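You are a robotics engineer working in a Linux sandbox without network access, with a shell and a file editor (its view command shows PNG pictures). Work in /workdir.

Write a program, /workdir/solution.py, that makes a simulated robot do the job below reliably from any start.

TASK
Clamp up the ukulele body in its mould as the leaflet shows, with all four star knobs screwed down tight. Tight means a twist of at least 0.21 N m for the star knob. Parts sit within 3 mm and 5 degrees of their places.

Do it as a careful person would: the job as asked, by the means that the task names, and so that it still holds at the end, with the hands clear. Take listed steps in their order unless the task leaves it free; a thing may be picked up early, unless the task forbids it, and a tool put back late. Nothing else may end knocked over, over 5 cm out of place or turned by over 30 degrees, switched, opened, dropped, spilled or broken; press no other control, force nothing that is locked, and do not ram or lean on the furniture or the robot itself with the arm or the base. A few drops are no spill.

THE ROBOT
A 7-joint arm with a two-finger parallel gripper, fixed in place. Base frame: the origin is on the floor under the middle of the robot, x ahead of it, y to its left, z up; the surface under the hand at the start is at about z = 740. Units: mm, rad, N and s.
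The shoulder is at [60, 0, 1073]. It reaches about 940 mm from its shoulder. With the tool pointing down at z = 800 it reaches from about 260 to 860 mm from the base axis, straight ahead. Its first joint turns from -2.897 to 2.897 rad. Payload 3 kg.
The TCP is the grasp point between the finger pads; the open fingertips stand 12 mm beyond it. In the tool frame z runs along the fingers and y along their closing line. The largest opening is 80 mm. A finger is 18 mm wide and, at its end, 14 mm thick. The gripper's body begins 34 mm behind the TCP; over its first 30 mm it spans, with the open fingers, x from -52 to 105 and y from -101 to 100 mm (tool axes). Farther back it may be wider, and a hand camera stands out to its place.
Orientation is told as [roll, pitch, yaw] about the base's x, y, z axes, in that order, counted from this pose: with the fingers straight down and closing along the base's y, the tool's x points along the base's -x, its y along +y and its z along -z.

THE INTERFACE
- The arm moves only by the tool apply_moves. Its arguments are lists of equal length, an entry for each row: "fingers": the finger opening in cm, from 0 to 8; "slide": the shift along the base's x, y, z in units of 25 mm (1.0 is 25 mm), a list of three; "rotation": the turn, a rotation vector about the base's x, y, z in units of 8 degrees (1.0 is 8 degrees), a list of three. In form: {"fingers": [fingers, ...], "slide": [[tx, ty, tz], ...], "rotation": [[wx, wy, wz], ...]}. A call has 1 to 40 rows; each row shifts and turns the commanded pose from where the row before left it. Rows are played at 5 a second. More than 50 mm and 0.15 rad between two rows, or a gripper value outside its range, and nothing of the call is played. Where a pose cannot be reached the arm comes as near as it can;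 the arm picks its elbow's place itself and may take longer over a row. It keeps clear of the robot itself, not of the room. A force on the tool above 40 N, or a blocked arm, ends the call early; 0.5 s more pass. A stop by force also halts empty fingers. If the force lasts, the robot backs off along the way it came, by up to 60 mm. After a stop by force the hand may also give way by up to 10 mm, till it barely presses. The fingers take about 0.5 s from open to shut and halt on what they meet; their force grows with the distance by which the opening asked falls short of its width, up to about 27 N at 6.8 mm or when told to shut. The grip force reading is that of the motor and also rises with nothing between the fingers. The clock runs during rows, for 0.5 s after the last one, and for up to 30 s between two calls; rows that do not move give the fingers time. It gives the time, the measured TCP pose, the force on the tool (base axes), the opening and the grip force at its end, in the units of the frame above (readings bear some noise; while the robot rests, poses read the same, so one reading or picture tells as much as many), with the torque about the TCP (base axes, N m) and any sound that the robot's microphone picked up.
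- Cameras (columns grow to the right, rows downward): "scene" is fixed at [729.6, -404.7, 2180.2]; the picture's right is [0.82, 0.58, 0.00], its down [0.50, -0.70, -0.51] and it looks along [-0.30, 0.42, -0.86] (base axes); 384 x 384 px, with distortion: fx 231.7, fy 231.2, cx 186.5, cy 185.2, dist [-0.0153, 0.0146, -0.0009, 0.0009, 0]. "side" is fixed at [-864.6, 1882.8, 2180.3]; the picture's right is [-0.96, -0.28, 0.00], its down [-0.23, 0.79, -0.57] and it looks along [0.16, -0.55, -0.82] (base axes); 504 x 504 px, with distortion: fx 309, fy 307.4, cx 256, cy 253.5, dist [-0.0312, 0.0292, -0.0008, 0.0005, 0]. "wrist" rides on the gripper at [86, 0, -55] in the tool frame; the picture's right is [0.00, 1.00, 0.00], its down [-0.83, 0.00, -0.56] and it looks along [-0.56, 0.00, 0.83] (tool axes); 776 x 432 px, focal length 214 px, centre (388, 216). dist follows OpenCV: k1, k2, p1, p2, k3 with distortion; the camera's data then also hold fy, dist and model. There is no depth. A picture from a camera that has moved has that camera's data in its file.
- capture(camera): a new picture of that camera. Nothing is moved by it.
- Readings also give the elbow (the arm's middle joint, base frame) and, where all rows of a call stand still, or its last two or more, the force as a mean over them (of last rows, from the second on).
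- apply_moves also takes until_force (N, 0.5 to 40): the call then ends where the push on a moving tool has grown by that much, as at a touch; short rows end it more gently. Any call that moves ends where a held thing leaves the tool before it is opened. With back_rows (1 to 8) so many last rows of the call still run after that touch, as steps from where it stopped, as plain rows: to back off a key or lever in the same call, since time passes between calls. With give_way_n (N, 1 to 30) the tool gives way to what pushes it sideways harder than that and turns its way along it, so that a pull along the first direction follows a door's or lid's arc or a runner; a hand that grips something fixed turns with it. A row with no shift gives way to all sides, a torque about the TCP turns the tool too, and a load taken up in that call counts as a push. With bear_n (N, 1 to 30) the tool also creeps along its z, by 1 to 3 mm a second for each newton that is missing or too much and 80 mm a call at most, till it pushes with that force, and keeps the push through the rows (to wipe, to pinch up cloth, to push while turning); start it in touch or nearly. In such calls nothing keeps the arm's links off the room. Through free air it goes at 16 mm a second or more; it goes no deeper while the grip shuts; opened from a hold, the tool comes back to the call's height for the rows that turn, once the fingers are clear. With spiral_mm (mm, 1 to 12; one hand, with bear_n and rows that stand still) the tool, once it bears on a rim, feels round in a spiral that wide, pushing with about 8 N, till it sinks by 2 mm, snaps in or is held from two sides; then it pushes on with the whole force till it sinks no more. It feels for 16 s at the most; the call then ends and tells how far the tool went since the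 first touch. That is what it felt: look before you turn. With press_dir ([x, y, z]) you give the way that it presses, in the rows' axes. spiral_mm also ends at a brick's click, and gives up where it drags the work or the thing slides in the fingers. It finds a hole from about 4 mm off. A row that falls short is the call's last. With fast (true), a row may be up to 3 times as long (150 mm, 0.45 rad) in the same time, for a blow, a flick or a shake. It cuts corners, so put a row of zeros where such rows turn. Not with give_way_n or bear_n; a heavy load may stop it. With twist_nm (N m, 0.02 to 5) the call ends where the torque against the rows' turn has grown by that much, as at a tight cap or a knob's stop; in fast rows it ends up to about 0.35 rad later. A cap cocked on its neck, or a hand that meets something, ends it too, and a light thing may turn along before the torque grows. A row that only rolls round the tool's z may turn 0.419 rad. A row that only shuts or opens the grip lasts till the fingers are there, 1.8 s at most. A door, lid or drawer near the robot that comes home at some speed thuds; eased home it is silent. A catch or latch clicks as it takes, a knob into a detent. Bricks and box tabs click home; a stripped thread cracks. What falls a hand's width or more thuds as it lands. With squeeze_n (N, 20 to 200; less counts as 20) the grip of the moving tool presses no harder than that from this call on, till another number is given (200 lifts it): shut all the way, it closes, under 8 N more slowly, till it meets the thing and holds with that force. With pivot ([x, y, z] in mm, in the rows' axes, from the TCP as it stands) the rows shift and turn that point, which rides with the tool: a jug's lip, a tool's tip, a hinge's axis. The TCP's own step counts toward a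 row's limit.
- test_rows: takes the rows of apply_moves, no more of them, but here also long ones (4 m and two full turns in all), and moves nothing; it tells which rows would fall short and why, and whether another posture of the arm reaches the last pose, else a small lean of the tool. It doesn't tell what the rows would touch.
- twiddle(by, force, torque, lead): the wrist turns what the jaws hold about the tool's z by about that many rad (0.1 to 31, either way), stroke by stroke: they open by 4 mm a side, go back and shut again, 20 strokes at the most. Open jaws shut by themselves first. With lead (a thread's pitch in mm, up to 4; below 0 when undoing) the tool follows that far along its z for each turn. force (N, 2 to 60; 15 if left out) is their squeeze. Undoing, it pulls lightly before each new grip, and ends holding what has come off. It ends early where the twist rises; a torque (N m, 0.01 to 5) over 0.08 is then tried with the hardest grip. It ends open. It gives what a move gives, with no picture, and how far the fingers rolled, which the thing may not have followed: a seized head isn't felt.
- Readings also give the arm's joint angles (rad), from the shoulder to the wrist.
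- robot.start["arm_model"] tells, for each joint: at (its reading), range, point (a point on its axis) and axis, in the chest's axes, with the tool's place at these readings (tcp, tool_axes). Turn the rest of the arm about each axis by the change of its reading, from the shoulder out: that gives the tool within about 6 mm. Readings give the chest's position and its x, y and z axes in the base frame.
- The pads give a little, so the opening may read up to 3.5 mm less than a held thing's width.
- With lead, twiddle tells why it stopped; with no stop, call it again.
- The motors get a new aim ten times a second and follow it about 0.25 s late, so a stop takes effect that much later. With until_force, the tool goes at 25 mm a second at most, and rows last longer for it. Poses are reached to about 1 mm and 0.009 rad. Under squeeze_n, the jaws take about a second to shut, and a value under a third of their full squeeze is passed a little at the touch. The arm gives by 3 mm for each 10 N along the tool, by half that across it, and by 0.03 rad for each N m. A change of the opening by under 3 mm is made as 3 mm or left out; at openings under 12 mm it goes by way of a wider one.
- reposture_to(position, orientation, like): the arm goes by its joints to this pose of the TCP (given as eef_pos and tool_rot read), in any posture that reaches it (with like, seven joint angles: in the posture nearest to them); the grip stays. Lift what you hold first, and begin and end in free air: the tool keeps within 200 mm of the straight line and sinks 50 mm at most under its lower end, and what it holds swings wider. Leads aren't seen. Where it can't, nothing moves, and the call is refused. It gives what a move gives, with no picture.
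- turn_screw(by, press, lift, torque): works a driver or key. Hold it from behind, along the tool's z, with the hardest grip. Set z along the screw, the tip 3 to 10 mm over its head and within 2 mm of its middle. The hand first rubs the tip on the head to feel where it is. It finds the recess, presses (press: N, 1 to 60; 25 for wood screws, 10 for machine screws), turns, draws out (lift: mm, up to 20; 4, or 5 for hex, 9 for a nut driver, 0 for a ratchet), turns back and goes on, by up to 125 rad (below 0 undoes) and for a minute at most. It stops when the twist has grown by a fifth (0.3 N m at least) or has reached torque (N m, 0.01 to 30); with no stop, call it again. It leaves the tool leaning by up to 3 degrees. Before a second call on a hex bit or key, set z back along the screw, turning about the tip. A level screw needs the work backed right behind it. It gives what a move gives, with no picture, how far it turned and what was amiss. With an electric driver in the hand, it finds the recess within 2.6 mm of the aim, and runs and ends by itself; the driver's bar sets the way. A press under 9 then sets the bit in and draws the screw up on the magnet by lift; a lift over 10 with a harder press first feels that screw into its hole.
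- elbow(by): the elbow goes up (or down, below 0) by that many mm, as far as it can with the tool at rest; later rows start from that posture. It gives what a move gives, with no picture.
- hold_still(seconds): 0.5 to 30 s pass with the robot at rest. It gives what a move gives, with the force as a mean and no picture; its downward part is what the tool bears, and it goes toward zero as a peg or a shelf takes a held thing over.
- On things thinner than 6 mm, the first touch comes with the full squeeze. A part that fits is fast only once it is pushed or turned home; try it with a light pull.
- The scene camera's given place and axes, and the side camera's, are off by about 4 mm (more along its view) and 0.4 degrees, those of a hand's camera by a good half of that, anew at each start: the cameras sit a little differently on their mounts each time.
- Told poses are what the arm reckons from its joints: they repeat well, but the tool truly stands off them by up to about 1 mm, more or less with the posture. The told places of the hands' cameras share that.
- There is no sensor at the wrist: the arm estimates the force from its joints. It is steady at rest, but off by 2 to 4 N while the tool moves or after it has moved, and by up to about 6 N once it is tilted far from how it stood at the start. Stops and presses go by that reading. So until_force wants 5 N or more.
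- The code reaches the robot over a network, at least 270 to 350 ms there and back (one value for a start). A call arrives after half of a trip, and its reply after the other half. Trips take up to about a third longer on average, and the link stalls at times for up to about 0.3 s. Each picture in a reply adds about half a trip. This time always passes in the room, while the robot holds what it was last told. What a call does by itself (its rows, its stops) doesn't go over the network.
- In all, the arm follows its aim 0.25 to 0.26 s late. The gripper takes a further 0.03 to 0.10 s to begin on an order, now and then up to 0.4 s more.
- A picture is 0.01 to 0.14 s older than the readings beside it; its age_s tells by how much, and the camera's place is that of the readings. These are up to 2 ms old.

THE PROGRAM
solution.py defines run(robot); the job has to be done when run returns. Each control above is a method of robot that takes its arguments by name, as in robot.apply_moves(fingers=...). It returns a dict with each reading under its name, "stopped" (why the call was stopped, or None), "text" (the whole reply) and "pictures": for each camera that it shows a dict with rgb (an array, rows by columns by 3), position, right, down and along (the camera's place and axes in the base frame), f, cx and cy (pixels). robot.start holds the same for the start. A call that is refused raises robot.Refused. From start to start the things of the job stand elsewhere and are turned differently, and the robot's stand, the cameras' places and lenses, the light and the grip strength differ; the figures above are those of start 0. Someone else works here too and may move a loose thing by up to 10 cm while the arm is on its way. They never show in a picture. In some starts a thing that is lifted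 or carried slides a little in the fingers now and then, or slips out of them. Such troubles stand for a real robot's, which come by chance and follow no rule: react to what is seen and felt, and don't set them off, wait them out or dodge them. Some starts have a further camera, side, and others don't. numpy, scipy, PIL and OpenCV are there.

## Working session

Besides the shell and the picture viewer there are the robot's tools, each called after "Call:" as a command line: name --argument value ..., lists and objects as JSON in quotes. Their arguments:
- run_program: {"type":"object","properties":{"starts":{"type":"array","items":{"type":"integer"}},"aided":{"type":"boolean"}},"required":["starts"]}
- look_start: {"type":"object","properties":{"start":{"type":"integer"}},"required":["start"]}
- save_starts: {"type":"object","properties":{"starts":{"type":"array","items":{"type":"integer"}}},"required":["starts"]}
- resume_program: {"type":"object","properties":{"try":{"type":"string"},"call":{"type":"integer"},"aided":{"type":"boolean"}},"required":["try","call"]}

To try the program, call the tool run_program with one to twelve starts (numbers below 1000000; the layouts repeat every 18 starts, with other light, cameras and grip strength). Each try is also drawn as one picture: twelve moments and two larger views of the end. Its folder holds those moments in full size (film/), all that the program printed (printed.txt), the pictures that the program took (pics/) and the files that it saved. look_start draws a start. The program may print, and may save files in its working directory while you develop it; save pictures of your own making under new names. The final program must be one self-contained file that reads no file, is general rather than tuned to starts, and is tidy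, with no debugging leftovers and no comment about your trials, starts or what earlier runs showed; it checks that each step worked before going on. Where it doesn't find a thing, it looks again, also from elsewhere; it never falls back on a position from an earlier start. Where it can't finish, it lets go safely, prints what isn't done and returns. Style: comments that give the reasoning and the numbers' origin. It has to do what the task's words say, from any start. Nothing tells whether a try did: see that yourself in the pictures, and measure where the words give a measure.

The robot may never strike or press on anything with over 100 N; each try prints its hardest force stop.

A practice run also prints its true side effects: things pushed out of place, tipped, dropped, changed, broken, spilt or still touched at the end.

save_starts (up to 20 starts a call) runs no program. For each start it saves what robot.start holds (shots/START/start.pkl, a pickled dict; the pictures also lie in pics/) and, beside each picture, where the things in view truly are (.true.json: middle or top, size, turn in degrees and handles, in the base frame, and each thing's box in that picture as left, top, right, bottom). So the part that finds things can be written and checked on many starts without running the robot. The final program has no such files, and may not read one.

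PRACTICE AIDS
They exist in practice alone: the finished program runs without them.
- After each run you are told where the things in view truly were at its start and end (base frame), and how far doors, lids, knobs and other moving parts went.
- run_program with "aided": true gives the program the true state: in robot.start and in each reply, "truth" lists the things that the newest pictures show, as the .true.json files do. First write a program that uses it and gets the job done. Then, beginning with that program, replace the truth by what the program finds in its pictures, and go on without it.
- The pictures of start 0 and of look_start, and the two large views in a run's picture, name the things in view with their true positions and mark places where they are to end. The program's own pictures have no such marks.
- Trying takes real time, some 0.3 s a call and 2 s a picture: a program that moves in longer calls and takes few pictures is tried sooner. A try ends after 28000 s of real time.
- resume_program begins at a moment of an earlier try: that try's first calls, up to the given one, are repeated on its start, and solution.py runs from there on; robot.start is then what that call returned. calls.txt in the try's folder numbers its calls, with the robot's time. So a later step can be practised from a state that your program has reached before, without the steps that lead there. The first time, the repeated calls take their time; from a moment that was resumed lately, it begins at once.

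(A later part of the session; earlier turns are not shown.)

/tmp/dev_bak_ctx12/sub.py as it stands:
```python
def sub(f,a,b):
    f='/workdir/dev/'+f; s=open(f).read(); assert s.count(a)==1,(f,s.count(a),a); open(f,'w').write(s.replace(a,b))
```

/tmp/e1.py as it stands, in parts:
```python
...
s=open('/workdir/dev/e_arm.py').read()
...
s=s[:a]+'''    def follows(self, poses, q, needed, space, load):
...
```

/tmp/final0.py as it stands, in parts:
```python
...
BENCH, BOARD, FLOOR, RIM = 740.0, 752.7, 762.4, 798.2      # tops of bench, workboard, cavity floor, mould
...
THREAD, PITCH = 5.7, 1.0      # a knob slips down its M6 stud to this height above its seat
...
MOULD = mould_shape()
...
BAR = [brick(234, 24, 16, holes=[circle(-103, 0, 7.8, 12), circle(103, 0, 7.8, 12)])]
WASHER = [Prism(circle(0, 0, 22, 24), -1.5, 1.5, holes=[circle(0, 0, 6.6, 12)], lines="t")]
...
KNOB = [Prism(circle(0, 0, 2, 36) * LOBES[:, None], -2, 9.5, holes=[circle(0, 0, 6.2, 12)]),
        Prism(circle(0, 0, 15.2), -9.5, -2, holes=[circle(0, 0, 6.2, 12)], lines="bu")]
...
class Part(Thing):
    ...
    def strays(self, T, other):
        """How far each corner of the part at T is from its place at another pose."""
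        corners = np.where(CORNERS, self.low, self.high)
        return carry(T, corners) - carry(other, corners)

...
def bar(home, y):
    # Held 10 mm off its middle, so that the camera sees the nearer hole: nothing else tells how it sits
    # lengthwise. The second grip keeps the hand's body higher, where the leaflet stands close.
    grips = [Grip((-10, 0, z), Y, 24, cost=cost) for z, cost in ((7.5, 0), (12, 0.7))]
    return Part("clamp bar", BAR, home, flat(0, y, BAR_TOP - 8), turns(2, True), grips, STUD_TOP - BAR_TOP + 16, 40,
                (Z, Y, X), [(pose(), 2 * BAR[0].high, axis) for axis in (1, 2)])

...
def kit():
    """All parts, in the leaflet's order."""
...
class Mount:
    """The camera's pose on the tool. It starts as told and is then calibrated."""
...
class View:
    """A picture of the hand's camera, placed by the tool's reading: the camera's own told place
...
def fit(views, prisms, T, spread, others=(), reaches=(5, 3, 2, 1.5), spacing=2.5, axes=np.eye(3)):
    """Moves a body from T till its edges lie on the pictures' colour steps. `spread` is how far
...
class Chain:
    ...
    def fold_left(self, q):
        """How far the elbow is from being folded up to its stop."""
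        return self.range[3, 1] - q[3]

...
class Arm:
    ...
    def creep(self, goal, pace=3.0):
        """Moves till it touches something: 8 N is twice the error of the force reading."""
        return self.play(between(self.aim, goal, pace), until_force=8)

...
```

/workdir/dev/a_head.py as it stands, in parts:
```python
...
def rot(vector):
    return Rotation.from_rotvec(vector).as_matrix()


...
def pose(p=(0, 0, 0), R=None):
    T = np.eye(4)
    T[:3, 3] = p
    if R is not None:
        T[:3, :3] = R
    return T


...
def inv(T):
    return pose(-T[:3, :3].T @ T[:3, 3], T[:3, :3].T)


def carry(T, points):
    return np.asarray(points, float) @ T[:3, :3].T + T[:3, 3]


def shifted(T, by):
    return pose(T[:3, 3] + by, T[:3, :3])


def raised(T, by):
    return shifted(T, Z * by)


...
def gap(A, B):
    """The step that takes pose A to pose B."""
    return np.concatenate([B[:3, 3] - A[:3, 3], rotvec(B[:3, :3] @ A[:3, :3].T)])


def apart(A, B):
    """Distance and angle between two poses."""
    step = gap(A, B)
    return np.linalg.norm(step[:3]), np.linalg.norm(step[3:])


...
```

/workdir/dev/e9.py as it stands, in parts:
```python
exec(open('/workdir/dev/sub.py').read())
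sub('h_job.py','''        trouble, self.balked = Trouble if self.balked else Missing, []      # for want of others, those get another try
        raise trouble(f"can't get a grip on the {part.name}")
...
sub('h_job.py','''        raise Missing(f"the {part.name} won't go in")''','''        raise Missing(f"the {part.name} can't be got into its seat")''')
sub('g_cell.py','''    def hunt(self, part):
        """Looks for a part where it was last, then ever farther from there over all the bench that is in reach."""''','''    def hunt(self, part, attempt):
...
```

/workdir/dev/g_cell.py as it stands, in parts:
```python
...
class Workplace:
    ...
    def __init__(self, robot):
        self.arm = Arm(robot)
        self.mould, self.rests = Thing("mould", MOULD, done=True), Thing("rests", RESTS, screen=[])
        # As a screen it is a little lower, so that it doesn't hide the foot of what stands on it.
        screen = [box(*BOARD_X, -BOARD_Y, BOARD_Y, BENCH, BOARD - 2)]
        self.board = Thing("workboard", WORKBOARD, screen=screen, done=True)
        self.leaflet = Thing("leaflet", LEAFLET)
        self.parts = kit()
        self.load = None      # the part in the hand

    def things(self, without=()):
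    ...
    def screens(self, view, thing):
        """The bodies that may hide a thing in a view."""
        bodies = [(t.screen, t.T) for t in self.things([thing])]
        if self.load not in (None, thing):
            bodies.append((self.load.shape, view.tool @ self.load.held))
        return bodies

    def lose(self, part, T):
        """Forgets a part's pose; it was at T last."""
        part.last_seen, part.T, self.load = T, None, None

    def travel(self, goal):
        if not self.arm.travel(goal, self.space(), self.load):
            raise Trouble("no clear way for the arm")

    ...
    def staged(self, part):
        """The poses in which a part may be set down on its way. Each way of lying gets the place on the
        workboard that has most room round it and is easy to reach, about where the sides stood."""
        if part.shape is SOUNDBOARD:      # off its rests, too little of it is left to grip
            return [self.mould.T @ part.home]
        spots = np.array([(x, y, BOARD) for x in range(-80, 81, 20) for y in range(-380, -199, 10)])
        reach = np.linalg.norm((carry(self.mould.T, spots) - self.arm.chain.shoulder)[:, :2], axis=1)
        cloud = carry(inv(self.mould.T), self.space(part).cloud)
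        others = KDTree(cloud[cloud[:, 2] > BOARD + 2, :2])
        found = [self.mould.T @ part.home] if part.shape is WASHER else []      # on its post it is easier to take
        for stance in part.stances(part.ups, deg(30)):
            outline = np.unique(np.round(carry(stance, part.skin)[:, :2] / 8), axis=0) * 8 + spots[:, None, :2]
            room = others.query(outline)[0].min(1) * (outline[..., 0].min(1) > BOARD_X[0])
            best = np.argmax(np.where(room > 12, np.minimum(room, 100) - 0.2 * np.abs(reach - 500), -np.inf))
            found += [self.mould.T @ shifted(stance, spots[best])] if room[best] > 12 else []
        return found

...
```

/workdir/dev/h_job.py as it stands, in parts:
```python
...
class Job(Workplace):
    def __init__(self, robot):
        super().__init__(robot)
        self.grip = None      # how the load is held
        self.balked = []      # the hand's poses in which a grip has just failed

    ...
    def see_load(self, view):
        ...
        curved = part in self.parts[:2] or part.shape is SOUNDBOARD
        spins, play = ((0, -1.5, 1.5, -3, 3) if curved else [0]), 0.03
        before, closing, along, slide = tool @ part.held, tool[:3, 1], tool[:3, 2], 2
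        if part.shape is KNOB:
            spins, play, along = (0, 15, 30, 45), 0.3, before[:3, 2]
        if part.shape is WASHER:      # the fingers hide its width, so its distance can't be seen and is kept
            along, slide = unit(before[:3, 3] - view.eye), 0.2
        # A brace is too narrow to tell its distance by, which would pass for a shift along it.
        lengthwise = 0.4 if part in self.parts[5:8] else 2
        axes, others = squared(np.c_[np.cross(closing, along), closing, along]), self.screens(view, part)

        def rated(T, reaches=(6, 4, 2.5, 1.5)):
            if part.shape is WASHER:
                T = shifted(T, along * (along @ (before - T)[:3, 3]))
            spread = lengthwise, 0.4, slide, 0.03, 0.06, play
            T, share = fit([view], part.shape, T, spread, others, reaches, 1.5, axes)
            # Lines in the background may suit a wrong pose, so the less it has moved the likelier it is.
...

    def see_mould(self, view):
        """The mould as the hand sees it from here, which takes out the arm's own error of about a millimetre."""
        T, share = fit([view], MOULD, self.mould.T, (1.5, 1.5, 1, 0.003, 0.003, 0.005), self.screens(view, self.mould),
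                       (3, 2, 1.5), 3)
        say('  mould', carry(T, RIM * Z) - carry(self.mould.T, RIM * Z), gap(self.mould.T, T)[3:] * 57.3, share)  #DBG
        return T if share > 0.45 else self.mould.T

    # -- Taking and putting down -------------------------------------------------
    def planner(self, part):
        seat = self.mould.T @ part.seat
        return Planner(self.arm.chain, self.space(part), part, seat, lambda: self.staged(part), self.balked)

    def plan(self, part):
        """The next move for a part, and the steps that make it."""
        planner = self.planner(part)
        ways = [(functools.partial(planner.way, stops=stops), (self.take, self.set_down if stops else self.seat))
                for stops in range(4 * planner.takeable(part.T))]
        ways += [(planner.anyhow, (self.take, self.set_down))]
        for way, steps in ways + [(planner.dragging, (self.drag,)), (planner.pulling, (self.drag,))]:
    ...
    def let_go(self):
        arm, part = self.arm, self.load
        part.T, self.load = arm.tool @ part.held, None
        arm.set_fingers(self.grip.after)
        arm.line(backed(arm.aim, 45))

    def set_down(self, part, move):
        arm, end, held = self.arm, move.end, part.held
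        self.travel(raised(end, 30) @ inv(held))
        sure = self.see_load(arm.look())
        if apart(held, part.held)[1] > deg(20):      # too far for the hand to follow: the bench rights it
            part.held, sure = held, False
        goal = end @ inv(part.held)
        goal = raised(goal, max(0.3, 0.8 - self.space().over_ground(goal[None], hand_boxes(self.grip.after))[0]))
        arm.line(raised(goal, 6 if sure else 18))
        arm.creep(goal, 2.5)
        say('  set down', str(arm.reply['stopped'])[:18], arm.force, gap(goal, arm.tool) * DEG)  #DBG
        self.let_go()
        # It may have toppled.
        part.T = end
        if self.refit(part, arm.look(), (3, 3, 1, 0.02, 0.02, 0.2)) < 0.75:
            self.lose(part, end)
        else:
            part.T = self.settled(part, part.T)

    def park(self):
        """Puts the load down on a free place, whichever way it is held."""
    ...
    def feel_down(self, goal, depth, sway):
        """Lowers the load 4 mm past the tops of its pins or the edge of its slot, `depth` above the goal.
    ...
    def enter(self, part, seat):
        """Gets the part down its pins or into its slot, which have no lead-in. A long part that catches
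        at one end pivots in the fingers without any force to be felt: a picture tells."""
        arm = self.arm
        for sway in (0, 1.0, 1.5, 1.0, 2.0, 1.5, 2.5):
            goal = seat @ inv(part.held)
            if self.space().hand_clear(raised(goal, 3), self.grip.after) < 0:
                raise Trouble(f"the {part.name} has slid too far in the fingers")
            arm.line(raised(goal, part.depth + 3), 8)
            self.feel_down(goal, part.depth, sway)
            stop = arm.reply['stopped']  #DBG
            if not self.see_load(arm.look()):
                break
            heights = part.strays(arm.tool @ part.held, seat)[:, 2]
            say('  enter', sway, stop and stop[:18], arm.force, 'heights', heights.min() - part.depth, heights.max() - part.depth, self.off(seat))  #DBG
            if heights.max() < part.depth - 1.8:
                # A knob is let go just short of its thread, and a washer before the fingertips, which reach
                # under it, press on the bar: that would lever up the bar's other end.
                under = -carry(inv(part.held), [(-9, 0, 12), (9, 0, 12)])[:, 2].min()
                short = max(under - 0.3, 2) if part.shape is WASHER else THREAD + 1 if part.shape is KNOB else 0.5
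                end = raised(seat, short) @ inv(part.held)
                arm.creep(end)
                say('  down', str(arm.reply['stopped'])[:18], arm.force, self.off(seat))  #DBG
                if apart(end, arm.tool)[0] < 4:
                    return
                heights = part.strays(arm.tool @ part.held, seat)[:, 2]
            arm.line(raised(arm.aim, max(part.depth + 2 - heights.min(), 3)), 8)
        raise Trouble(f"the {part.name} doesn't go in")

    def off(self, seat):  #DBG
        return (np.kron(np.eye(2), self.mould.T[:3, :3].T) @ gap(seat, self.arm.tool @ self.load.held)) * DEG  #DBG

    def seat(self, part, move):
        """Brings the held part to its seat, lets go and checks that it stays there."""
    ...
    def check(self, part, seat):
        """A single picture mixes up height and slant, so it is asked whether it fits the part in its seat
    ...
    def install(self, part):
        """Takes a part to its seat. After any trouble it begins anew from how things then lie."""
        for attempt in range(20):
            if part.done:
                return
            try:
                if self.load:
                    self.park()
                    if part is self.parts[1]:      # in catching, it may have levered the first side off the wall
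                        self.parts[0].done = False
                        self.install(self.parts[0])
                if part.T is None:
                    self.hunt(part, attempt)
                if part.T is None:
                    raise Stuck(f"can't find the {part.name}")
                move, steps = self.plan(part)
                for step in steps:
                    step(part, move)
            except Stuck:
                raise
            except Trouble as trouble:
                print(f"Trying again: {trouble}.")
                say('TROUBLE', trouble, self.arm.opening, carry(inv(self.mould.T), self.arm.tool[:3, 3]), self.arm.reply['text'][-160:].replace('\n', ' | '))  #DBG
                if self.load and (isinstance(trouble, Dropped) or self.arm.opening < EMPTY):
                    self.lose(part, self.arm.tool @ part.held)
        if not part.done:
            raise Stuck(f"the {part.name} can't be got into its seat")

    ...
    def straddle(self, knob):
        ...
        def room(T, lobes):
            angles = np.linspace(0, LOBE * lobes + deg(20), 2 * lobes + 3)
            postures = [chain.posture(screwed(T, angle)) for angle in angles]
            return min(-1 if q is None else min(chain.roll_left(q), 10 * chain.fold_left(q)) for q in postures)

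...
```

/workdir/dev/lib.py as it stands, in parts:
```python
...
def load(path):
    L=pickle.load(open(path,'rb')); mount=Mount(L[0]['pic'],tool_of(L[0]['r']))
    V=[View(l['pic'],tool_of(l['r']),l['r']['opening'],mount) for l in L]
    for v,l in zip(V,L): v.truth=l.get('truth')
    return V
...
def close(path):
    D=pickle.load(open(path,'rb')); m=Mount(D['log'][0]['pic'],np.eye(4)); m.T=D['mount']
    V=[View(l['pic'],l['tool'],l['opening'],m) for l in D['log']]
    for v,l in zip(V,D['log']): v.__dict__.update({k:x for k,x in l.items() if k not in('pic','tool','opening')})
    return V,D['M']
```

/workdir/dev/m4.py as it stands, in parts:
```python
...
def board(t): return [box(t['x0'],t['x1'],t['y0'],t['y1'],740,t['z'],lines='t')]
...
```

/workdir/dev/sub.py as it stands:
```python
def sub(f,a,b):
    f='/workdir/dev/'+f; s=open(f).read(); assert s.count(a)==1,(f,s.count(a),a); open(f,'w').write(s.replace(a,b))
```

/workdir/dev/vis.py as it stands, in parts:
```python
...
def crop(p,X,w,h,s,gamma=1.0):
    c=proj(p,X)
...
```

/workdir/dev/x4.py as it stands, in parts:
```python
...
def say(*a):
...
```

```bash
cd /workdir && grep "^\[79 \|^\[78 c34[89]" runs/057_start251/log.txt | grep -v "review\|guesses" | cut -c1-75,150-290 | head -7; grep "^\[13[5-9] \|^\[14[0-3] " runs/057_start251/log.txt | grep "mould\|enter\|down\|gripped" | cut -c1-135; python3 - <<'P'
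exec(open('/workdir/dev/lib.py').read())
D=pickle.load(open('runs/057_start251/close.pkl','rb')); L=D['log']; M=D['M']; print(M[:3,3],carry(M,(103,56,0)))
for k in list(range(83,88))+list(range(135,141)):
    l=L[k]; i=next((i for i,p in enumerate(l['parts']) if p[1] is not None),None)
    if i is None: continue
    T=l['tool']@l['parts'][i][1]
    print(k+1,T[:3,3],round(np.degrees(np.arccos(abs(T[2,2]))),1),[(t['name'][:5],t['centre'],t['tilt']) for t in l['truth'] if t['name'] in('star knob','thick washer') and np.linalg.norm(t['centre']-T[:3,3])<50])
from PIL import Image
W=Image.new('RGB',(1500,400))
for i,k in enumerate((85,136,139)): W.paste(Image.fromarray(L[k]['pic']['rgb']).crop((263,150,513,350)).resize((500,400),Image.BICUBIC),(500*i,0))
W.save('/tmp/v.png')
P
```

```text
[78 c348 841s] found washer 0.96 at [-56.3 185.7 754.2] up [-0.  0.  1.] x 
[78 c348 842s] plan washer stops 0 cost 11.22 grip [ 6.5  0.  11.4] [-0. -1
[79 c351 845s]   refit washer [ 0.01 -0.25 -0.06  0.01 -0.01  0.11] 0.79
[79 c354 848s]    STOP apply_moves stopped in row 1: the force on the tool nded pose is now the measured one [415.7, 309.3, 765.4] [-3.5, 0.1, 0.8]
[79 c354 848s]   gripped 28.3 [-3.5  0.1  0.8] [-0.54 -0.52 -0.14 -0.01  0.
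[79 c356 850s] TROUBLE the fingers didn't get hold of the washer 31.1 [-61.72.9] | chest axes: [[1.0, 0.0, 0.0], [0.0, 1.0, 0.0], [0.0, 0.0, 1.0]] | stops so far: 1, the hardest at 40 N
[79 c356 850s] hunt washer 0 [-56.04 185.39 752.7 ]
[135 c641 1374s]   gripped 25.9 [-2.3 -1.2  1. ] [-0.63  0.26 -0.44 -0.13 -0.02 -0.03]
[136 c645 1380s]   mould [ 1.19 -0.37 -0.11] [-0.14 -0.15  0.36] 0.5
[137 c649 1384s]   enter 0 stopped in row 2:  [-1.6 -1.2  1.7] heights 1.2 1.74 [-0.08 -1.02 13.57 -0.81  0.06  0.05]
[138 c655 1400s]   enter 1.0 None [-1.6 -1.  10.6] heights 0.82 1.29 [ 1.58  0.82 13.16  0.32 -0.61 -0.16]
[139 c661 1417s]   enter 1.5 None [-1.  -1.4  9.5] heights 0.86 1.25 [ 1.24  0.47 13.16  0.04 -0.57 -0.31]
[140 c667 1439s]   enter 1.0 None [-3.5 -1.3 10.7] heights 0.77 1.03 [ 1.29  0.51 13.    0.37  0.09  0.22]
[141 c673 1462s]   enter 2.0 None [ 0.2 -0.9  8.3] heights 1.03 1.12 [ 1.3   0.05 13.18 -0.09 -0.16  0.39]
[142 c679 1487s]   enter 1.5 None [-2.4  0.1  8.6] heights 0.83 0.98 [ 0.88  0.64 13.01  0.24 -0.08  0.66]
[143 c685 1513s]   enter 2.5 None [ 0.3 -0.4  9.8] heights 0.87 1.0 [ 1.47  0.34 13.04 -0.14 -0.22 -0.26]
[476.95 119.79   0.  ] [579.98 175.75  -0.  ]
84 [374.66 176.58 856.47] 0.0 [('thick', [375.0, 176.0, 859.0], 1)]
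85 [373.99 176.3  846.64] 0.3 [('thick', [375.0, 175.0, 848.0], 4)]
86 [375.29 177.12 846.7 ] 0.1 [('thick', [376.0, 176.0, 848.0], 2)]
87 [375.24 175.93 846.87] 0.3 [('thick', [376.0, 175.0, 848.0], 1)]
88 [374.5  176.25 846.9 ] 0.5 [('thick', [375.0, 175.0, 848.0], 1)]
136 [578.82 175.51 864.84] 0.3 [('thick', [577.0, 176.0, 832.0], 0), ('star ', [580.0, 176.0, 864.0], 0)]
137 [581.04 175.87 856.44] 0.5 [('thick', [577.0, 176.0, 832.0], 0), ('star ', [582.0, 176.0, 856.0], 1)]
138 [582.05 176.53 856.89] 0.4 [('thick', [577.0, 176.0, 832.0], 0), ('star ', [584.0, 178.0, 856.0], 0)]
139 [581.95 176.62 856.58] 0.6 [('thick', [577.0, 176.0, 832.0], 0), ('star ', [583.0, 178.0, 856.0], 0)]
140 [581.94 176.55 856.49] 0.1 [('thick', [577.0, 176.0, 832.0], 0), ('star ', [583.0, 178.0, 856.0], 1)]
141 [582.05 176.31 856.52] 0.5 [('thick', [577.0, 176.0, 832.0], 0), ('star ', [583.0, 177.0, 856.0], 0)]
```

View /tmp/v.png

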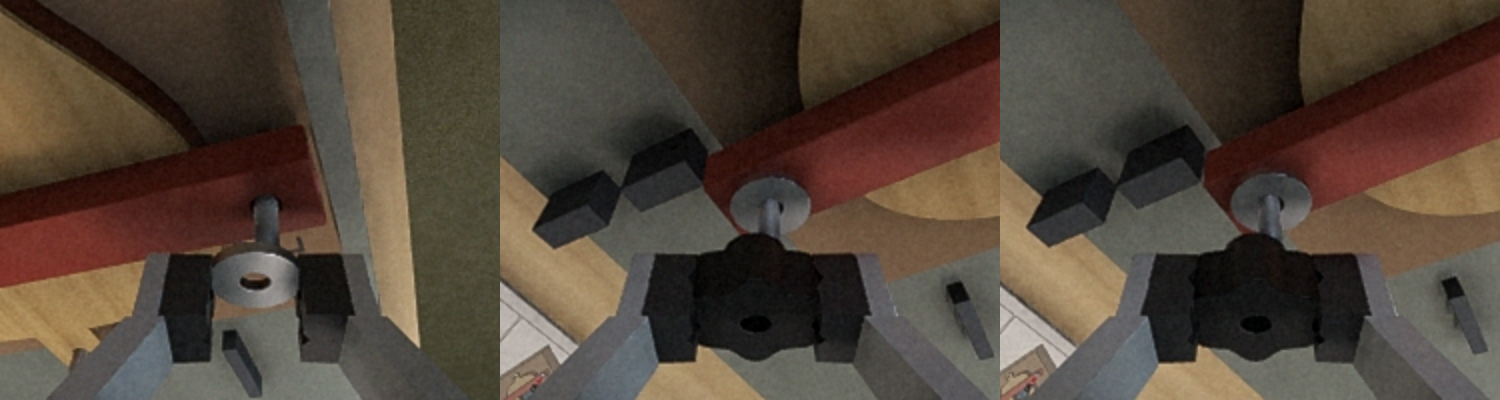

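```bash
cd /workdir && cat > dev/t74.py <<'P'
exec(open('/workdir/dev/lib.py').read())
import re
for r in sorted(glob.glob('runs/057_*')):
    D=pickle.load(open(r+'/close.pkl','rb')); L=D['log']; last=None; s=''
    for k,l in enumerate(L):
        t=next((t for t in l['truth'] or [] if t['name']=='body mould'),None)
        if t:
            c=np.array(t['centre'][:2])
            if last is None or np.abs(c-last).max()>1.5: s+=f" {k+1}:{c.astype(int)}{int(t['yaw'])}"; last=c
    sh=[float(x) for x in re.findall(r'\]   mould .* (\S+)\n',open(r+'/log.txt').read())]
    print(r[-3:],s[:150],'| low shares',sorted(sh)[:4])
D=pickle.load(open('runs/057_start251/close.pkl','rb')); L=D['log']
for k in (73,77,78,79,82,83,99,103,118,122,123,135,190,198,200):
    print(k+1,[(t['name'][:5],t['centre'][:2]) for t in L[k]['truth'] if t['name'] in('body mould','soundboard','thick washer') and t['centre'][2]>790])
P
python3 dev/t74.py; grep "  mould" runs/057_start251/log.txt | sed -n '10,24p' | cut -c1-90
```

```text
234  5:[428  20]-90 | low shares [0.91, 0.92, 0.92, 0.94]
236  5:[430 317]-45 | low shares [0.92, 0.93, 0.93, 0.93]
237  | low shares [0.91, 0.91, 0.91, 0.92]
238  5:[578  20]-90 64:[578  17]-90 119:[576  26]-91 | low shares [0.62, 0.63, 0.64, 0.64]
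241  5:[324 352]-45 | low shares [0.84, 0.89, 0.9, 0.91]
242  4:[428  70]-90 | low shares [0.85, 0.9, 0.92, 0.92]
245  5:[395 352]-45 | low shares [0.87, 0.91, 0.91, 0.92]
246  5:[428 -30]-90 | low shares [0.9, 0.9, 0.91, 0.92]
247  5:[628  20]-90 | low shares [0.82, 0.9, 0.9, 0.9]
248  5:[528  70]-90 | low shares [0.89, 0.92, 0.92, 0.93]
250  5:[478  70]-90 | low shares [0.9, 0.91, 0.92, 0.93]
251  5:[478 120]-90 133:[475 118]-89 207:[477 119]-89 | low shares [0.44, 0.47, 0.49, 0.49]
74 [('sound', [478.0, 120.0]), ('thick', [580.0, 176.0])]
78 [('sound', [478.0, 120.0]), ('thick', [580.0, 176.0])]
79 [('sound', [478.0, 120.0])]
80 [('sound', [475.0, 118.0]), ('thick', [577.0, 176.0])]
83 [('sound', [475.0, 118.0])]
84 [('sound', [475.0, 118.0]), ('thick', [577.0, 176.0]), ('thick', [375.0, 176.0])]
100 [('sound', [475.0, 118.0]), ('thick', [577.0, 176.0]), ('thick', [372.0, 173.0])]
104 [('sound', [475.0, 118.0]), ('thick', [577.0, 176.0]), ('thick', [579.0, 46.0])]
119 [('sound', [475.0, 118.0]), ('thick', [372.0, 173.0]), ('thick', [579.0, 46.0]), ('thick', [373.0, 43.0])]
123 [('sound', [475.0, 118.0]), ('thick', [372.0, 173.0]), ('thick', [373.0, 43.0])]
124 [('sound', [475.0, 118.0])]
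136 [('sound', [475.0, 118.0]), ('thick', [577.0, 176.0]), ('thick', [579.0, 46.0])]
191 [('sound', [475.0, 118.0]), ('thick', [577.0, 176.0]), ('thick', [579.0, 46.0])]
199 [('sound', [476.0, 118.0]), ('thick', [578.0, 176.0]), ('thick', [373.0, 174.0]), ('thick', [580.0, 46.0])]
201 [('sound', [477.0, 118.0]), ('thick', [579.0, 176.0]), ('thick', [580.0, 46.0])]
[64 c283 785s]   mould [-0.02 -0.26  0.06] [0.12 0.07 0.02] 0.96
[68 c303 803s]   mould [0.13 0.2  0.04] [0.14 0.09 0.03] 0.96
[72 c322 819s]   mould [0.15 0.16 0.05] [0.   0.12 0.1 ] 0.94
[84 c375 880s]   mould [ 0.06  0.28 -1.77] [0.04 0.09 0.15] 0.55
[95 c436 1018s]   mould [-1.42 -1.33 -0.81] [-0.36  0.08  0.49] 0.73
[102 c473 1077s]   mould [-2.28 -1.05  0.46] [0.07 0.06 0.75] 0.94
[106 c492 1094s]   mould [-1.44 -0.89  0.46] [-0.24  0.05 -0.1 ] 0.49
[117 c553 1209s]   mould [-2.23 -1.43  0.08] [0.02 0.   0.82] 0.91
[125 c584 1239s]   mould [ 0.43 -1.28  0.02] [ 0.02 -0.09  0.41] 0.44
[136 c645 1380s]   mould [ 1.19 -0.37 -0.11] [-0.14 -0.15  0.36] 0.5
[147 c706 1544s]   mould [ 0.2  -1.57 -0.03] [ 0.04 -0.09  0.36] 0.47
[158 c767 1688s]   mould [ 0.61 -0.66 -0.46] [-0.01 -0.15  0.35] 0.5
[169 c830 1833s]   mould [-0.04 -1.43  0.01] [ 0.03 -0.17  0.27] 0.52
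[180 c891 1980s]   mould [ 0.07 -1.44  0.  ] [ 0.01 -0.14  0.32] 0.52
[191 c952 2122s]   mould [-0.   -0.98 -0.13] [-0.   -0.15  0.29] 0.49
```

```bash
cd /workdir && python3 - <<'P'
exec(open('/workdir/dev/sub.py').read())
sub('g_cell.py',"""        self.parts = kit()
""","""        self.parts = kit()
        self.braces = self.parts[5:8]
""")
sub('g_cell.py',"""            return [self.mould.T @ part.home]
        spots""","""            return [self.board.T @ part.home]
        spots""")
sub('g_cell.py',"found = [self.mould.T @ part.home] if part.shape is WASHER","found = [self.board.T @ part.home] if part.shape is WASHER")
sub('h_job.py',"0.4 if part in self.parts[5:8] else 2","0.4 if part in self.braces else 2")
s=open('dev/h_job.py').read()
a=s.index("    def see_mould(self, view):"); b=s.index("    # -- Taking and putting down")
s=s[:a]+'''    def see_mould(self, view):
        """The mould as the hand sees it from here, which takes out the arm's own error of about a millimetre.
        It stands loose on the workboard: if a knock has shifted it, all that is fitted has gone along."""
        before, others = self.mould.T, self.screens(view, self.mould)
        T, share = fit([view], MOULD, before, (1.5, 1.5, 1, 0.003, 0.003, 0.005), others, (3, 2, 1.5), 3)
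        say('  mould', carry(T, RIM * Z) - carry(before, RIM * Z), gap(before, T)[3:] * 57.3, share)  #DBG
        if share < 0.8 or np.linalg.norm(carry(T, RIM * Z) - carry(before, RIM * Z)) > 2:
            starts = [shifted(before, (x, y, 0)) for x in (-5, 0, 5) for y in (-5, 0, 5)]
            moved, rating = max((fit([view], MOULD, start, (4, 4, 0.1, 1e-5, 1e-5, 0.03), others, (8, 5, 3, 2, 1.5), 3)
                                 for start in starts), key=lambda found: found[1])
            say('  MOULD MOVED', gap(before, moved) * DEG, rating)  #DBG
            if rating > max(0.8, share - 0.05):
                for thing in [self.mould] + [part for part in self.parts if part.done]:
                    thing.T = moved @ inv(before) @ thing.T
                return moved
        return T if share > 0.45 else before

'''+s[b:]
open('dev/h_job.py','w').write(s)
sub('h_job.py',"""                arm.creep(end)
                say('  down', str(arm.reply['stopped'])[:18], arm.force, self.off(seat))  #DBG
                if apart(end, arm.tool)[0] < 4:
                    return
""","""                arm.creep(end)
                say('  down', str(arm.reply['stopped'])[:18], arm.force, self.off(seat))  #DBG
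                # A brace with one end on a pocket's cheek stops 3 to 4 mm high. Only now that its other end
                # is down does stroking bear on that one.
                if part in self.braces and (arm.tool - end)[2, 3] > 2:
                    self.feel_down(end, (arm.tool - end)[2, 3], 1.5)
                    arm.creep(end)
                    say('  down again', str(arm.reply['stopped'])[:18], arm.force, self.off(seat))  #DBG
                if apart(end, arm.tool)[0] < (2.2 if part in self.braces else 4):
                    return
""")
sub('h_job.py',"""        self.let_go()
        self.check(part, raised(M @ nominal, THREAD if part.shape is KNOB else 0))
        if part.shape is not KNOB:      # the seat itself tells best where it is
            part.T = move.end
""","""        self.let_go()
        if part in self.braces:      # a raised end shows only from the side
            self.travel(shifted(arm.aim, M[:3, :3] @ [0, -70 * np.sign(nominal[1, 3]), 5]))
        self.check(part, raised(M @ nominal, THREAD if part.shape is KNOB else 0))
        if part.shape is not KNOB:      # the seat itself tells best where it is
            part.T = self.mould.T @ nominal
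""")
sub('h_job.py',"""                    self.park()
                    if part is self.parts[1]:""","""                    self.park()
                    if part.shape is BAR and part.T is not None:      # from above it isn't clear where it ends
                        self.lose(part, part.T)
                    if part is self.parts[1]:""")
sub('h_job.py',"10 * chain.fold_left(q)","5 * chain.fold_left(q)")
P
cat > dev/t75.py <<'P'
exec(open('/workdir/dev/lib.py').read())
import re,types
out=[]; say=lambda *a:out.append(a)
def job(D,k):
    l=D['log'][k]; w=Job.__new__(Job); Workplace.__init__.__globals__['Arm']=lambda r:types.SimpleNamespace(); Workplace.__init__(w,None)
    w.mould.T=w.board.T=w.rests.T=D['M']; w.leaflet.T=l['leaflet']
    for p,(T,H),d in zip(w.parts,l['parts'],l['done']):
        p.T,p.held,p.done=T,H,d
        if H is not None: w.load=p
    m=Mount(l['pic'],l['tool']); m.T=D['mount']; v=View(l['pic'],l['tool'],l['opening'],m); w.arm.look=lambda:v
    return w,v,l
if __name__=='__main__':
  for r in sorted(glob.glob('runs/057_*')):
    D=pickle.load(open(r+'/close.pkl','rb')); txt=open(r+'/log.txt').read(); s=r[-3:]
    for i,n,by in ((5,'long brace','short brace'),(6,'short brace','medium brace')):
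        k=int(re.findall(r'\[(\d+) c\d+ \d+s\] == '+by,txt)[-1])-1
        w,v,l=job(D,k); p=w.parts[i]; seat=p.T; p.T=raised(seat,3); p.done=False
        try: w.check(p,seat); ok='ok '
        except Trouble: ok='BAD'
        a=out[-1]; s+=f" | {n[:5]} {ok} {a[2]:.2f} {a[3]:.2f} dz {a[5][2]:.1f} true {[t['centre'][2] for t in l['truth'] if t['name']==n]}"
    print(s)
  for r,ks in (('251',(84,95,102,106,117,125,136,191)),('238',(65,119,))):
    D=pickle.load(open(f'runs/057_start{r}/close.pkl','rb'))
    for k in ks:
        w,v,l=job(D,k-1); t=time.time(); w.see_mould(v); print(r,k,out[-1][0],out[-1][1],round(out[-1][-1],2),'%.1fs'%(time.time()-t))
  D=pickle.load(open('runs/057_start248/close.pkl','rb'))
  for k in (73,74,84,85):
    w,v,l=job(D,k-1); p=w.parts[10]; T0=p.T; tr=min((t for t in l['truth'] if t['name']=='clamp bar'),key=lambda t:np.linalg.norm(t['centre']-T0[:3,3]))
    print(k,T0[:3,3],tr['centre'],[(T[:3,3].round(1),round(s,2)) for T,s in (fit([v],p.shape,T0,(3,3,1,.004,.004,.05),w.screens(v,p),re_,3) for re_ in ((7,5,3,2,1.5),(14,10,7,5,3,2,1.5)))])
P
python3 dev/t75.py 2>&1 | cut -c1-190
```

```text
234 | long  ok  0.94 0.92 dz -1.5 true [806.0] | short ok  0.97 0.97 dz -3.0 true [806.0]
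236 | long  ok  0.97 0.97 dz -1.9 true [806.0] | short ok  0.92 0.92 dz -2.4 true [806.0]
237 | long  ok  0.95 0.94 dz -1.3 true [806.0] | short ok  0.92 0.95 dz -3.4 true [806.0]
238 | long  ok  0.92 0.92 dz 2.7 true [811.0] | short ok  0.91 0.92 dz -2.2 true [806.0]
241 | long  ok  0.94 0.95 dz -1.9 true [806.0] | short ok  0.96 0.97 dz -3.4 true [806.0]
242 | long  ok  0.96 0.96 dz -1.9 true [806.0] | short ok  0.92 0.96 dz -3.8 true [806.0]
245 | long  ok  0.89 0.89 dz 3.2 true [811.0] | short ok  0.97 0.96 dz -3.4 true [806.0]
246 | long  ok  0.91 0.92 dz -0.8 true [806.0] | short ok  0.94 0.94 dz -3.2 true [806.0]
247 | long  BAD 0.29 0.87 dz 3.8 true [811.0] | short ok  0.86 0.85 dz -1.8 true [806.0]
248 | long  ok  0.97 0.97 dz -2.3 true [806.0] | short ok  0.97 0.97 dz -3.6 true [806.0]
250 | long  ok  0.97 0.97 dz -2.0 true [806.0] | short ok  0.96 0.96 dz -3.3 true [806.0]
251 | long  ok  0.95 0.96 dz -1.8 true [806.0] | short ok  0.97 0.97 dz -3.3 true [806.0]
251 84   MOULD MOVED [-2.48 -2.2  -0.31 -0.    0.    0.9 ] 0.89 0.7s
251 95   MOULD MOVED [-2.31 -2.08 -0.12  0.    0.    1.03] 0.93 0.7s
251 102   MOULD MOVED [-2.19 -1.09  0.14  0.   -0.    0.79] 0.92 0.4s
251 106   MOULD MOVED [-2.49 -1.95 -0.03 -0.    0.    0.97] 0.92 0.7s
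251 117   MOULD MOVED [-2.27 -1.39  0.06  0.    0.    0.9 ] 0.92 0.7s
251 125   MOULD MOVED [-2.28 -1.1  -0.   -0.    0.    0.74] 0.89 0.4s
251 136   MOULD MOVED [-2.51 -0.94 -0.01 -0.    0.    0.76] 0.89 0.4s
251 191   MOULD MOVED [-2.71 -1.06 -0.02 -0.    0.    0.73] 0.92 0.4s
238 65   MOULD MOVED [-0.41 -3.5   0.1   0.    0.    0.03] 0.94 0.7s
238 119   MOULD MOVED [-1.92  6.29 -0.01  0.   -0.   -0.57] 0.91 0.6s
73 [ 507.75 -219.4   760.7 ] [499.0, -216.0, 761.0] [(array([ 506.6, -218.5,  758. ]), np.float64(0.89)), (array([ 506.5, -218.5,  758.1]), np.float64(0.89))]
74 [ 505.57 -218.02  760.7 ] [499.0, -216.0, 761.0] [(array([ 501.7, -216.5,  759.3]), np.float64(0.92)), (array([ 502.5, -216.9,  759.1]), np.float64(0.93))]
84 [ 507.75 -219.4   760.7 ] [502.0, -217.0, 761.0] [(array([ 503.9, -217. ,  759.9]), np.float64(0.92)), (array([ 504. , -217. ,  759.9]), np.float64(0.92))]
85 [ 507.99 -219.3   760.7 ] [502.0, -217.0, 761.0] [(array([ 504.2, -217.4,  759.5]), np.float64(0.91)), (array([ 504.3, -217.4,  759.5]), np.float64(0.91))]
```

```bash
cd /workdir && cat > dev/t76.py <<'P'
__name__='x'
exec(open('/workdir/dev/t75.py').read())
errs={}
for r in sorted(glob.glob('runs/057_*')):
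    D=pickle.load(open(r+'/close.pkl','rb')); txt=open(r+'/log.txt').read(); s=r[-3:]
    pic=lambda n:int(re.findall(r'\[(\d+) c\d+ \d+s\] == '+n,txt)[-1])-1
    for i,n,by in ((5,'long brace','short brace'),(6,'short brace','medium brace')):
        _,v0,l0=job(D,pic(n)); w,v,l=job(D,pic(by)); p=w.parts[i]; seat=p.T
        z=[t['centre'][2] for ll in (l0,l) for t in ll['truth'] if t['name']==n]
        res=[]
        for e in (0,1,-1):
            st=seat@pose((0,0,0),rot(Y*e*9.5/(2*p.high[0]))); st=raised(st,4.7*abs(e))
            T,sh=fit([v0,v],p.shape,st,(1,1,2,.03,.03,.03),w.screens(v,p),(5,3,2,1.5),2)
            res.append((round(sh,2),round(p.strays(T,seat)[:,2].max(),1)))
        s+=f" | {n[:5]} {z} "+' '.join('%.2f/%.1f'%x for x in res)
    print(s)
    for k in [int(x) for x in re.findall(r'\[(\d+) c\d+ \d+s\]   refit clamp bar[^\n]*\n[^\n]*gripped',txt)]:
        w,v,l=job(D,k-1); p=next(p for p in w.parts[9:11] if not p.done); T0=p.T
        tr=min((t for t in l['truth'] if t['name']=='clamp bar'),key=lambda t:np.linalg.norm(t['centre']-T0[:3,3]))
        for sp in (3,10):
            T,_=fit([v],p.shape,T0,(sp,sp,1,.004,.004,.05),w.screens(v,p),(7,5,3,2,1.5),3)
            errs.setdefault((r[-3:]=='248',sp),[]).append(abs((T[:3,3]-tr['centre'])@T[:3,0]))
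for k,v in errs.items(): print(k,np.round(sorted(v)[-12:],1))
P
python3 dev/t76.py 2>&1 | cut -c1-190; grep -n -A22 "^def fit" dev/d_vision.py | cut -c1-130
```

```text
234 | long  [806.0, 806.0] 0.95/0.0 0.59/11.1 0.56/10.2 | short [806.0, 806.0] 0.94/0.8 0.59/10.6 0.56/11.2
236 | long  [806.0, 806.0] 0.94/-1.2 0.55/10.5 0.57/9.4 | short [806.0, 806.0] 0.90/0.7 0.56/12.6 0.59/10.6
237 | long  [806.0, 806.0] 0.96/0.0 0.63/7.8 0.61/7.3 | short [806.0, 806.0] 0.94/0.0 0.57/11.1 0.63/8.3
238 | long  [811.0, 811.0] 0.95/9.7 0.95/9.7 0.56/10.0 | short [806.0, 806.0] 0.94/-0.0 0.56/11.5 0.59/10.2
241 | long  [806.0, 806.0] 0.97/-0.3 0.55/9.3 0.58/11.7 | short [806.0, 806.0] 0.96/0.2 0.56/8.3 0.51/10.7
242 | long  [811.0, 806.0] 0.94/0.2 0.58/9.4 0.64/10.9 | short [806.0, 806.0] 0.91/1.4 0.60/6.4 0.57/9.7
245 | long  [811.0, 811.0] 0.92/8.5 0.93/8.5 0.55/8.8 | short [806.0, 806.0] 0.96/0.5 0.55/10.1 0.53/12.0
246 | long  [806.0, 806.0] 0.95/-0.9 0.60/9.7 0.60/10.8 | short [806.0, 806.0] 0.95/-0.5 0.52/10.9 0.55/9.8
247 | long  [811.0, 811.0] 0.58/2.4 0.92/10.1 0.52/8.3 | short [806.0, 806.0] 0.88/-0.1 0.58/9.6 0.56/10.4
248 | long  [811.0, 806.0] 0.98/-0.5 0.66/9.7 0.55/8.9 | short [806.0, 806.0] 0.97/-0.3 0.55/8.8 0.53/10.3
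250 | long  [811.0, 806.0] 0.96/-0.0 0.61/9.7 0.60/11.2 | short [806.0, 806.0] 0.96/0.3 0.53/10.5 0.59/8.7
251 | long  [806.0, 806.0] 0.97/-1.0 0.58/11.5 0.58/10.4 | short [806.0, 806.0] 0.92/1.5 0.54/11.7 0.58/10.1
(False, 3) [0.3 0.3 0.4 0.4 0.5 0.5 0.5 0.6 0.6 0.6 0.7 0.9]
(False, 10) [0.3 0.3 0.4 0.4 0.5 0.5 0.5 0.6 0.6 0.6 0.7 0.9]
(True, 3) [1.4 1.6 2.1 2.5 2.6 2.9 3.4 3.5 3.6 4.  5.  7.2]
(True, 10) [1.4 1.4 1.5 1.7 2.  2.  2.6 2.9 3.1 3.2 5.  7.1]
131:def fit(views, prisms, T, spread, others=(), reaches=(5, 3, 2, 1.5), spacing=2.5, axes=np.eye(3)):
132-    """Moves a body from T till its edges lie on the pictures' colour steps. `spread` is how far
133-    it may stray: three shifts along the columns of `axes` and three turns about its middle.
134-    Returns the pose and the share of its visible edges that the pictures bear out."""
135-    middle = pose(prisms[0].middle)
136-    first, basis = T @ middle, np.kron(np.eye(2), axes)
137-    stiffness = basis @ np.diag(1 / np.maximum(spread, 1e-5) ** 2) @ basis.T
138-    for reach in reaches:
139-        seen = [Edges(view, prisms, T, others, spacing).search(reach) for view in views]
140-        for _ in range(2):
141-            centred = T @ middle
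142-            H, g = stiffness.copy(), stiffness @ gap(centred, first)
143-            for edges in seen:
144-                error, slope, points = edges.misfit(T)
145-                J = np.c_[slope, np.cross(points - centred[:3, 3], slope)]
146-                weight = edges.weights(error, reach)
147-                H += J.T @ (J * weight[:, None])
148-                g += J.T @ (weight * error)
149-            T = nudged(centred, np.linalg.solve(H, g)) @ inv(middle)
150-    return T, borne_out(views, prisms, T, others, spacing)
151-
152-
153-def borne_out(views, prisms, T, others=(), spacing=2.5):
```

```bash
cd /workdir; ls dev | head -150; wc -l dev/[a-z]_*.py; cat dev/final.sh dev/build.sh
```

```text
a_head.py
alltruth.pkl
b_shape.py
base0.py
build.sh
c_parts.py
c_zkit.py
d_vision.py
e1.py
e2.py
e3.py
e4.py
e5.py
e6.py
e7.py
e8.py
e9.py
e_arm.py
f_find.py
f_plan.py
final.sh
fix0.pkl
g_cell.py
h_job.py
leaflets.pkl
lib.py
m1.py
m2.py
m3.py
m4.py
m5.py
m6.py
mkstate.py
mlib.py
mould.pkl
old_drag.txt
rep.sh
rep2.sh
sub.py
surv2.pkl
surveys.pkl
t1.py
t10.py
t11.py
t12.py
t13.py
t14.py
t15.py
t16.py
t17.py
t18.py
t19.py
t2.py
t20.py
t21.py
t22.py
t23.py
t24.py
t25.py
t26.py
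t27.py
t28.py
t29.py
t3.py
t30.py
t31.py
t32.py
t33.py
t34.py
t35.py
t36.py
t37.py
t38.py
t39.py
t4.py
t40.py
t41.py
t42.py
t43.py
t44.py
t45.py
t46.py
t47.py
t48.py
t49.py
t5.py
t50.py
t51.py
t52.py
t53.py
t54.py
t55.py
t56.py
t57.py
t58.py
t59.py
t6.py
t60.py
t61.py
t62.py
t63.py
t64.py
t65.py
t66.py
t67.py
t68.py
t69.py
t7.py
t70.py
t71.py
t72.py
t73.py
t74.py
t75.py
t76.py
t8.py
t9.py
tri.py
truth0.py
v1.py
v2.py
v3.py
v4.py
vis.py
x1.py
x10.py
x11.py
x12.py
x13.py
x14.py
x15.py
x2.py
x3.py
x4.py
x5.py
x6.py
x7.py
x8.py
x9.py
xs.py
z_run.py
   102 dev/a_head.py
   144 dev/b_shape.py
   101 dev/c_parts.py
   194 dev/c_zkit.py
   257 dev/d_vision.py
   348 dev/e_arm.py
   120 dev/f_find.py
   279 dev/f_plan.py
   228 dev/g_cell.py
   491 dev/h_job.py
    13 dev/z_run.py
  2277 total
#!/bin/bash
cd /workdir; cat dev/[a-w]_*.py dev/z_run.py | grep -v '#DBG$' | cat -s > /tmp/final0.py
python3 - <<'P'
import re
s=open('/tmp/final0.py').read()
# two blank lines before top-level definitions and section heads
s=re.sub(r'\n+(?=(def |class |@|# -{20,}\n# \w))','\n\n\n',s)
s=re.sub(r'(# -{20,})\n\n\n(?=def |class )',r'\1\n',s)
s=re.sub(r'(\n    [^\n]*\n)\n(?=[A-Za-z#])',r'\1\n\n',s)
open('/workdir/solution.py','w').write(s)
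P
python3 -m py_compile solution.py; python3 -m pyflakes solution.py 2>/dev/null; wc solution.py
#!/bin/bash
cd /workdir; cat dev/[a-w]_*.py "$@" > solution.py; python3 -m py_compile solution.py
```

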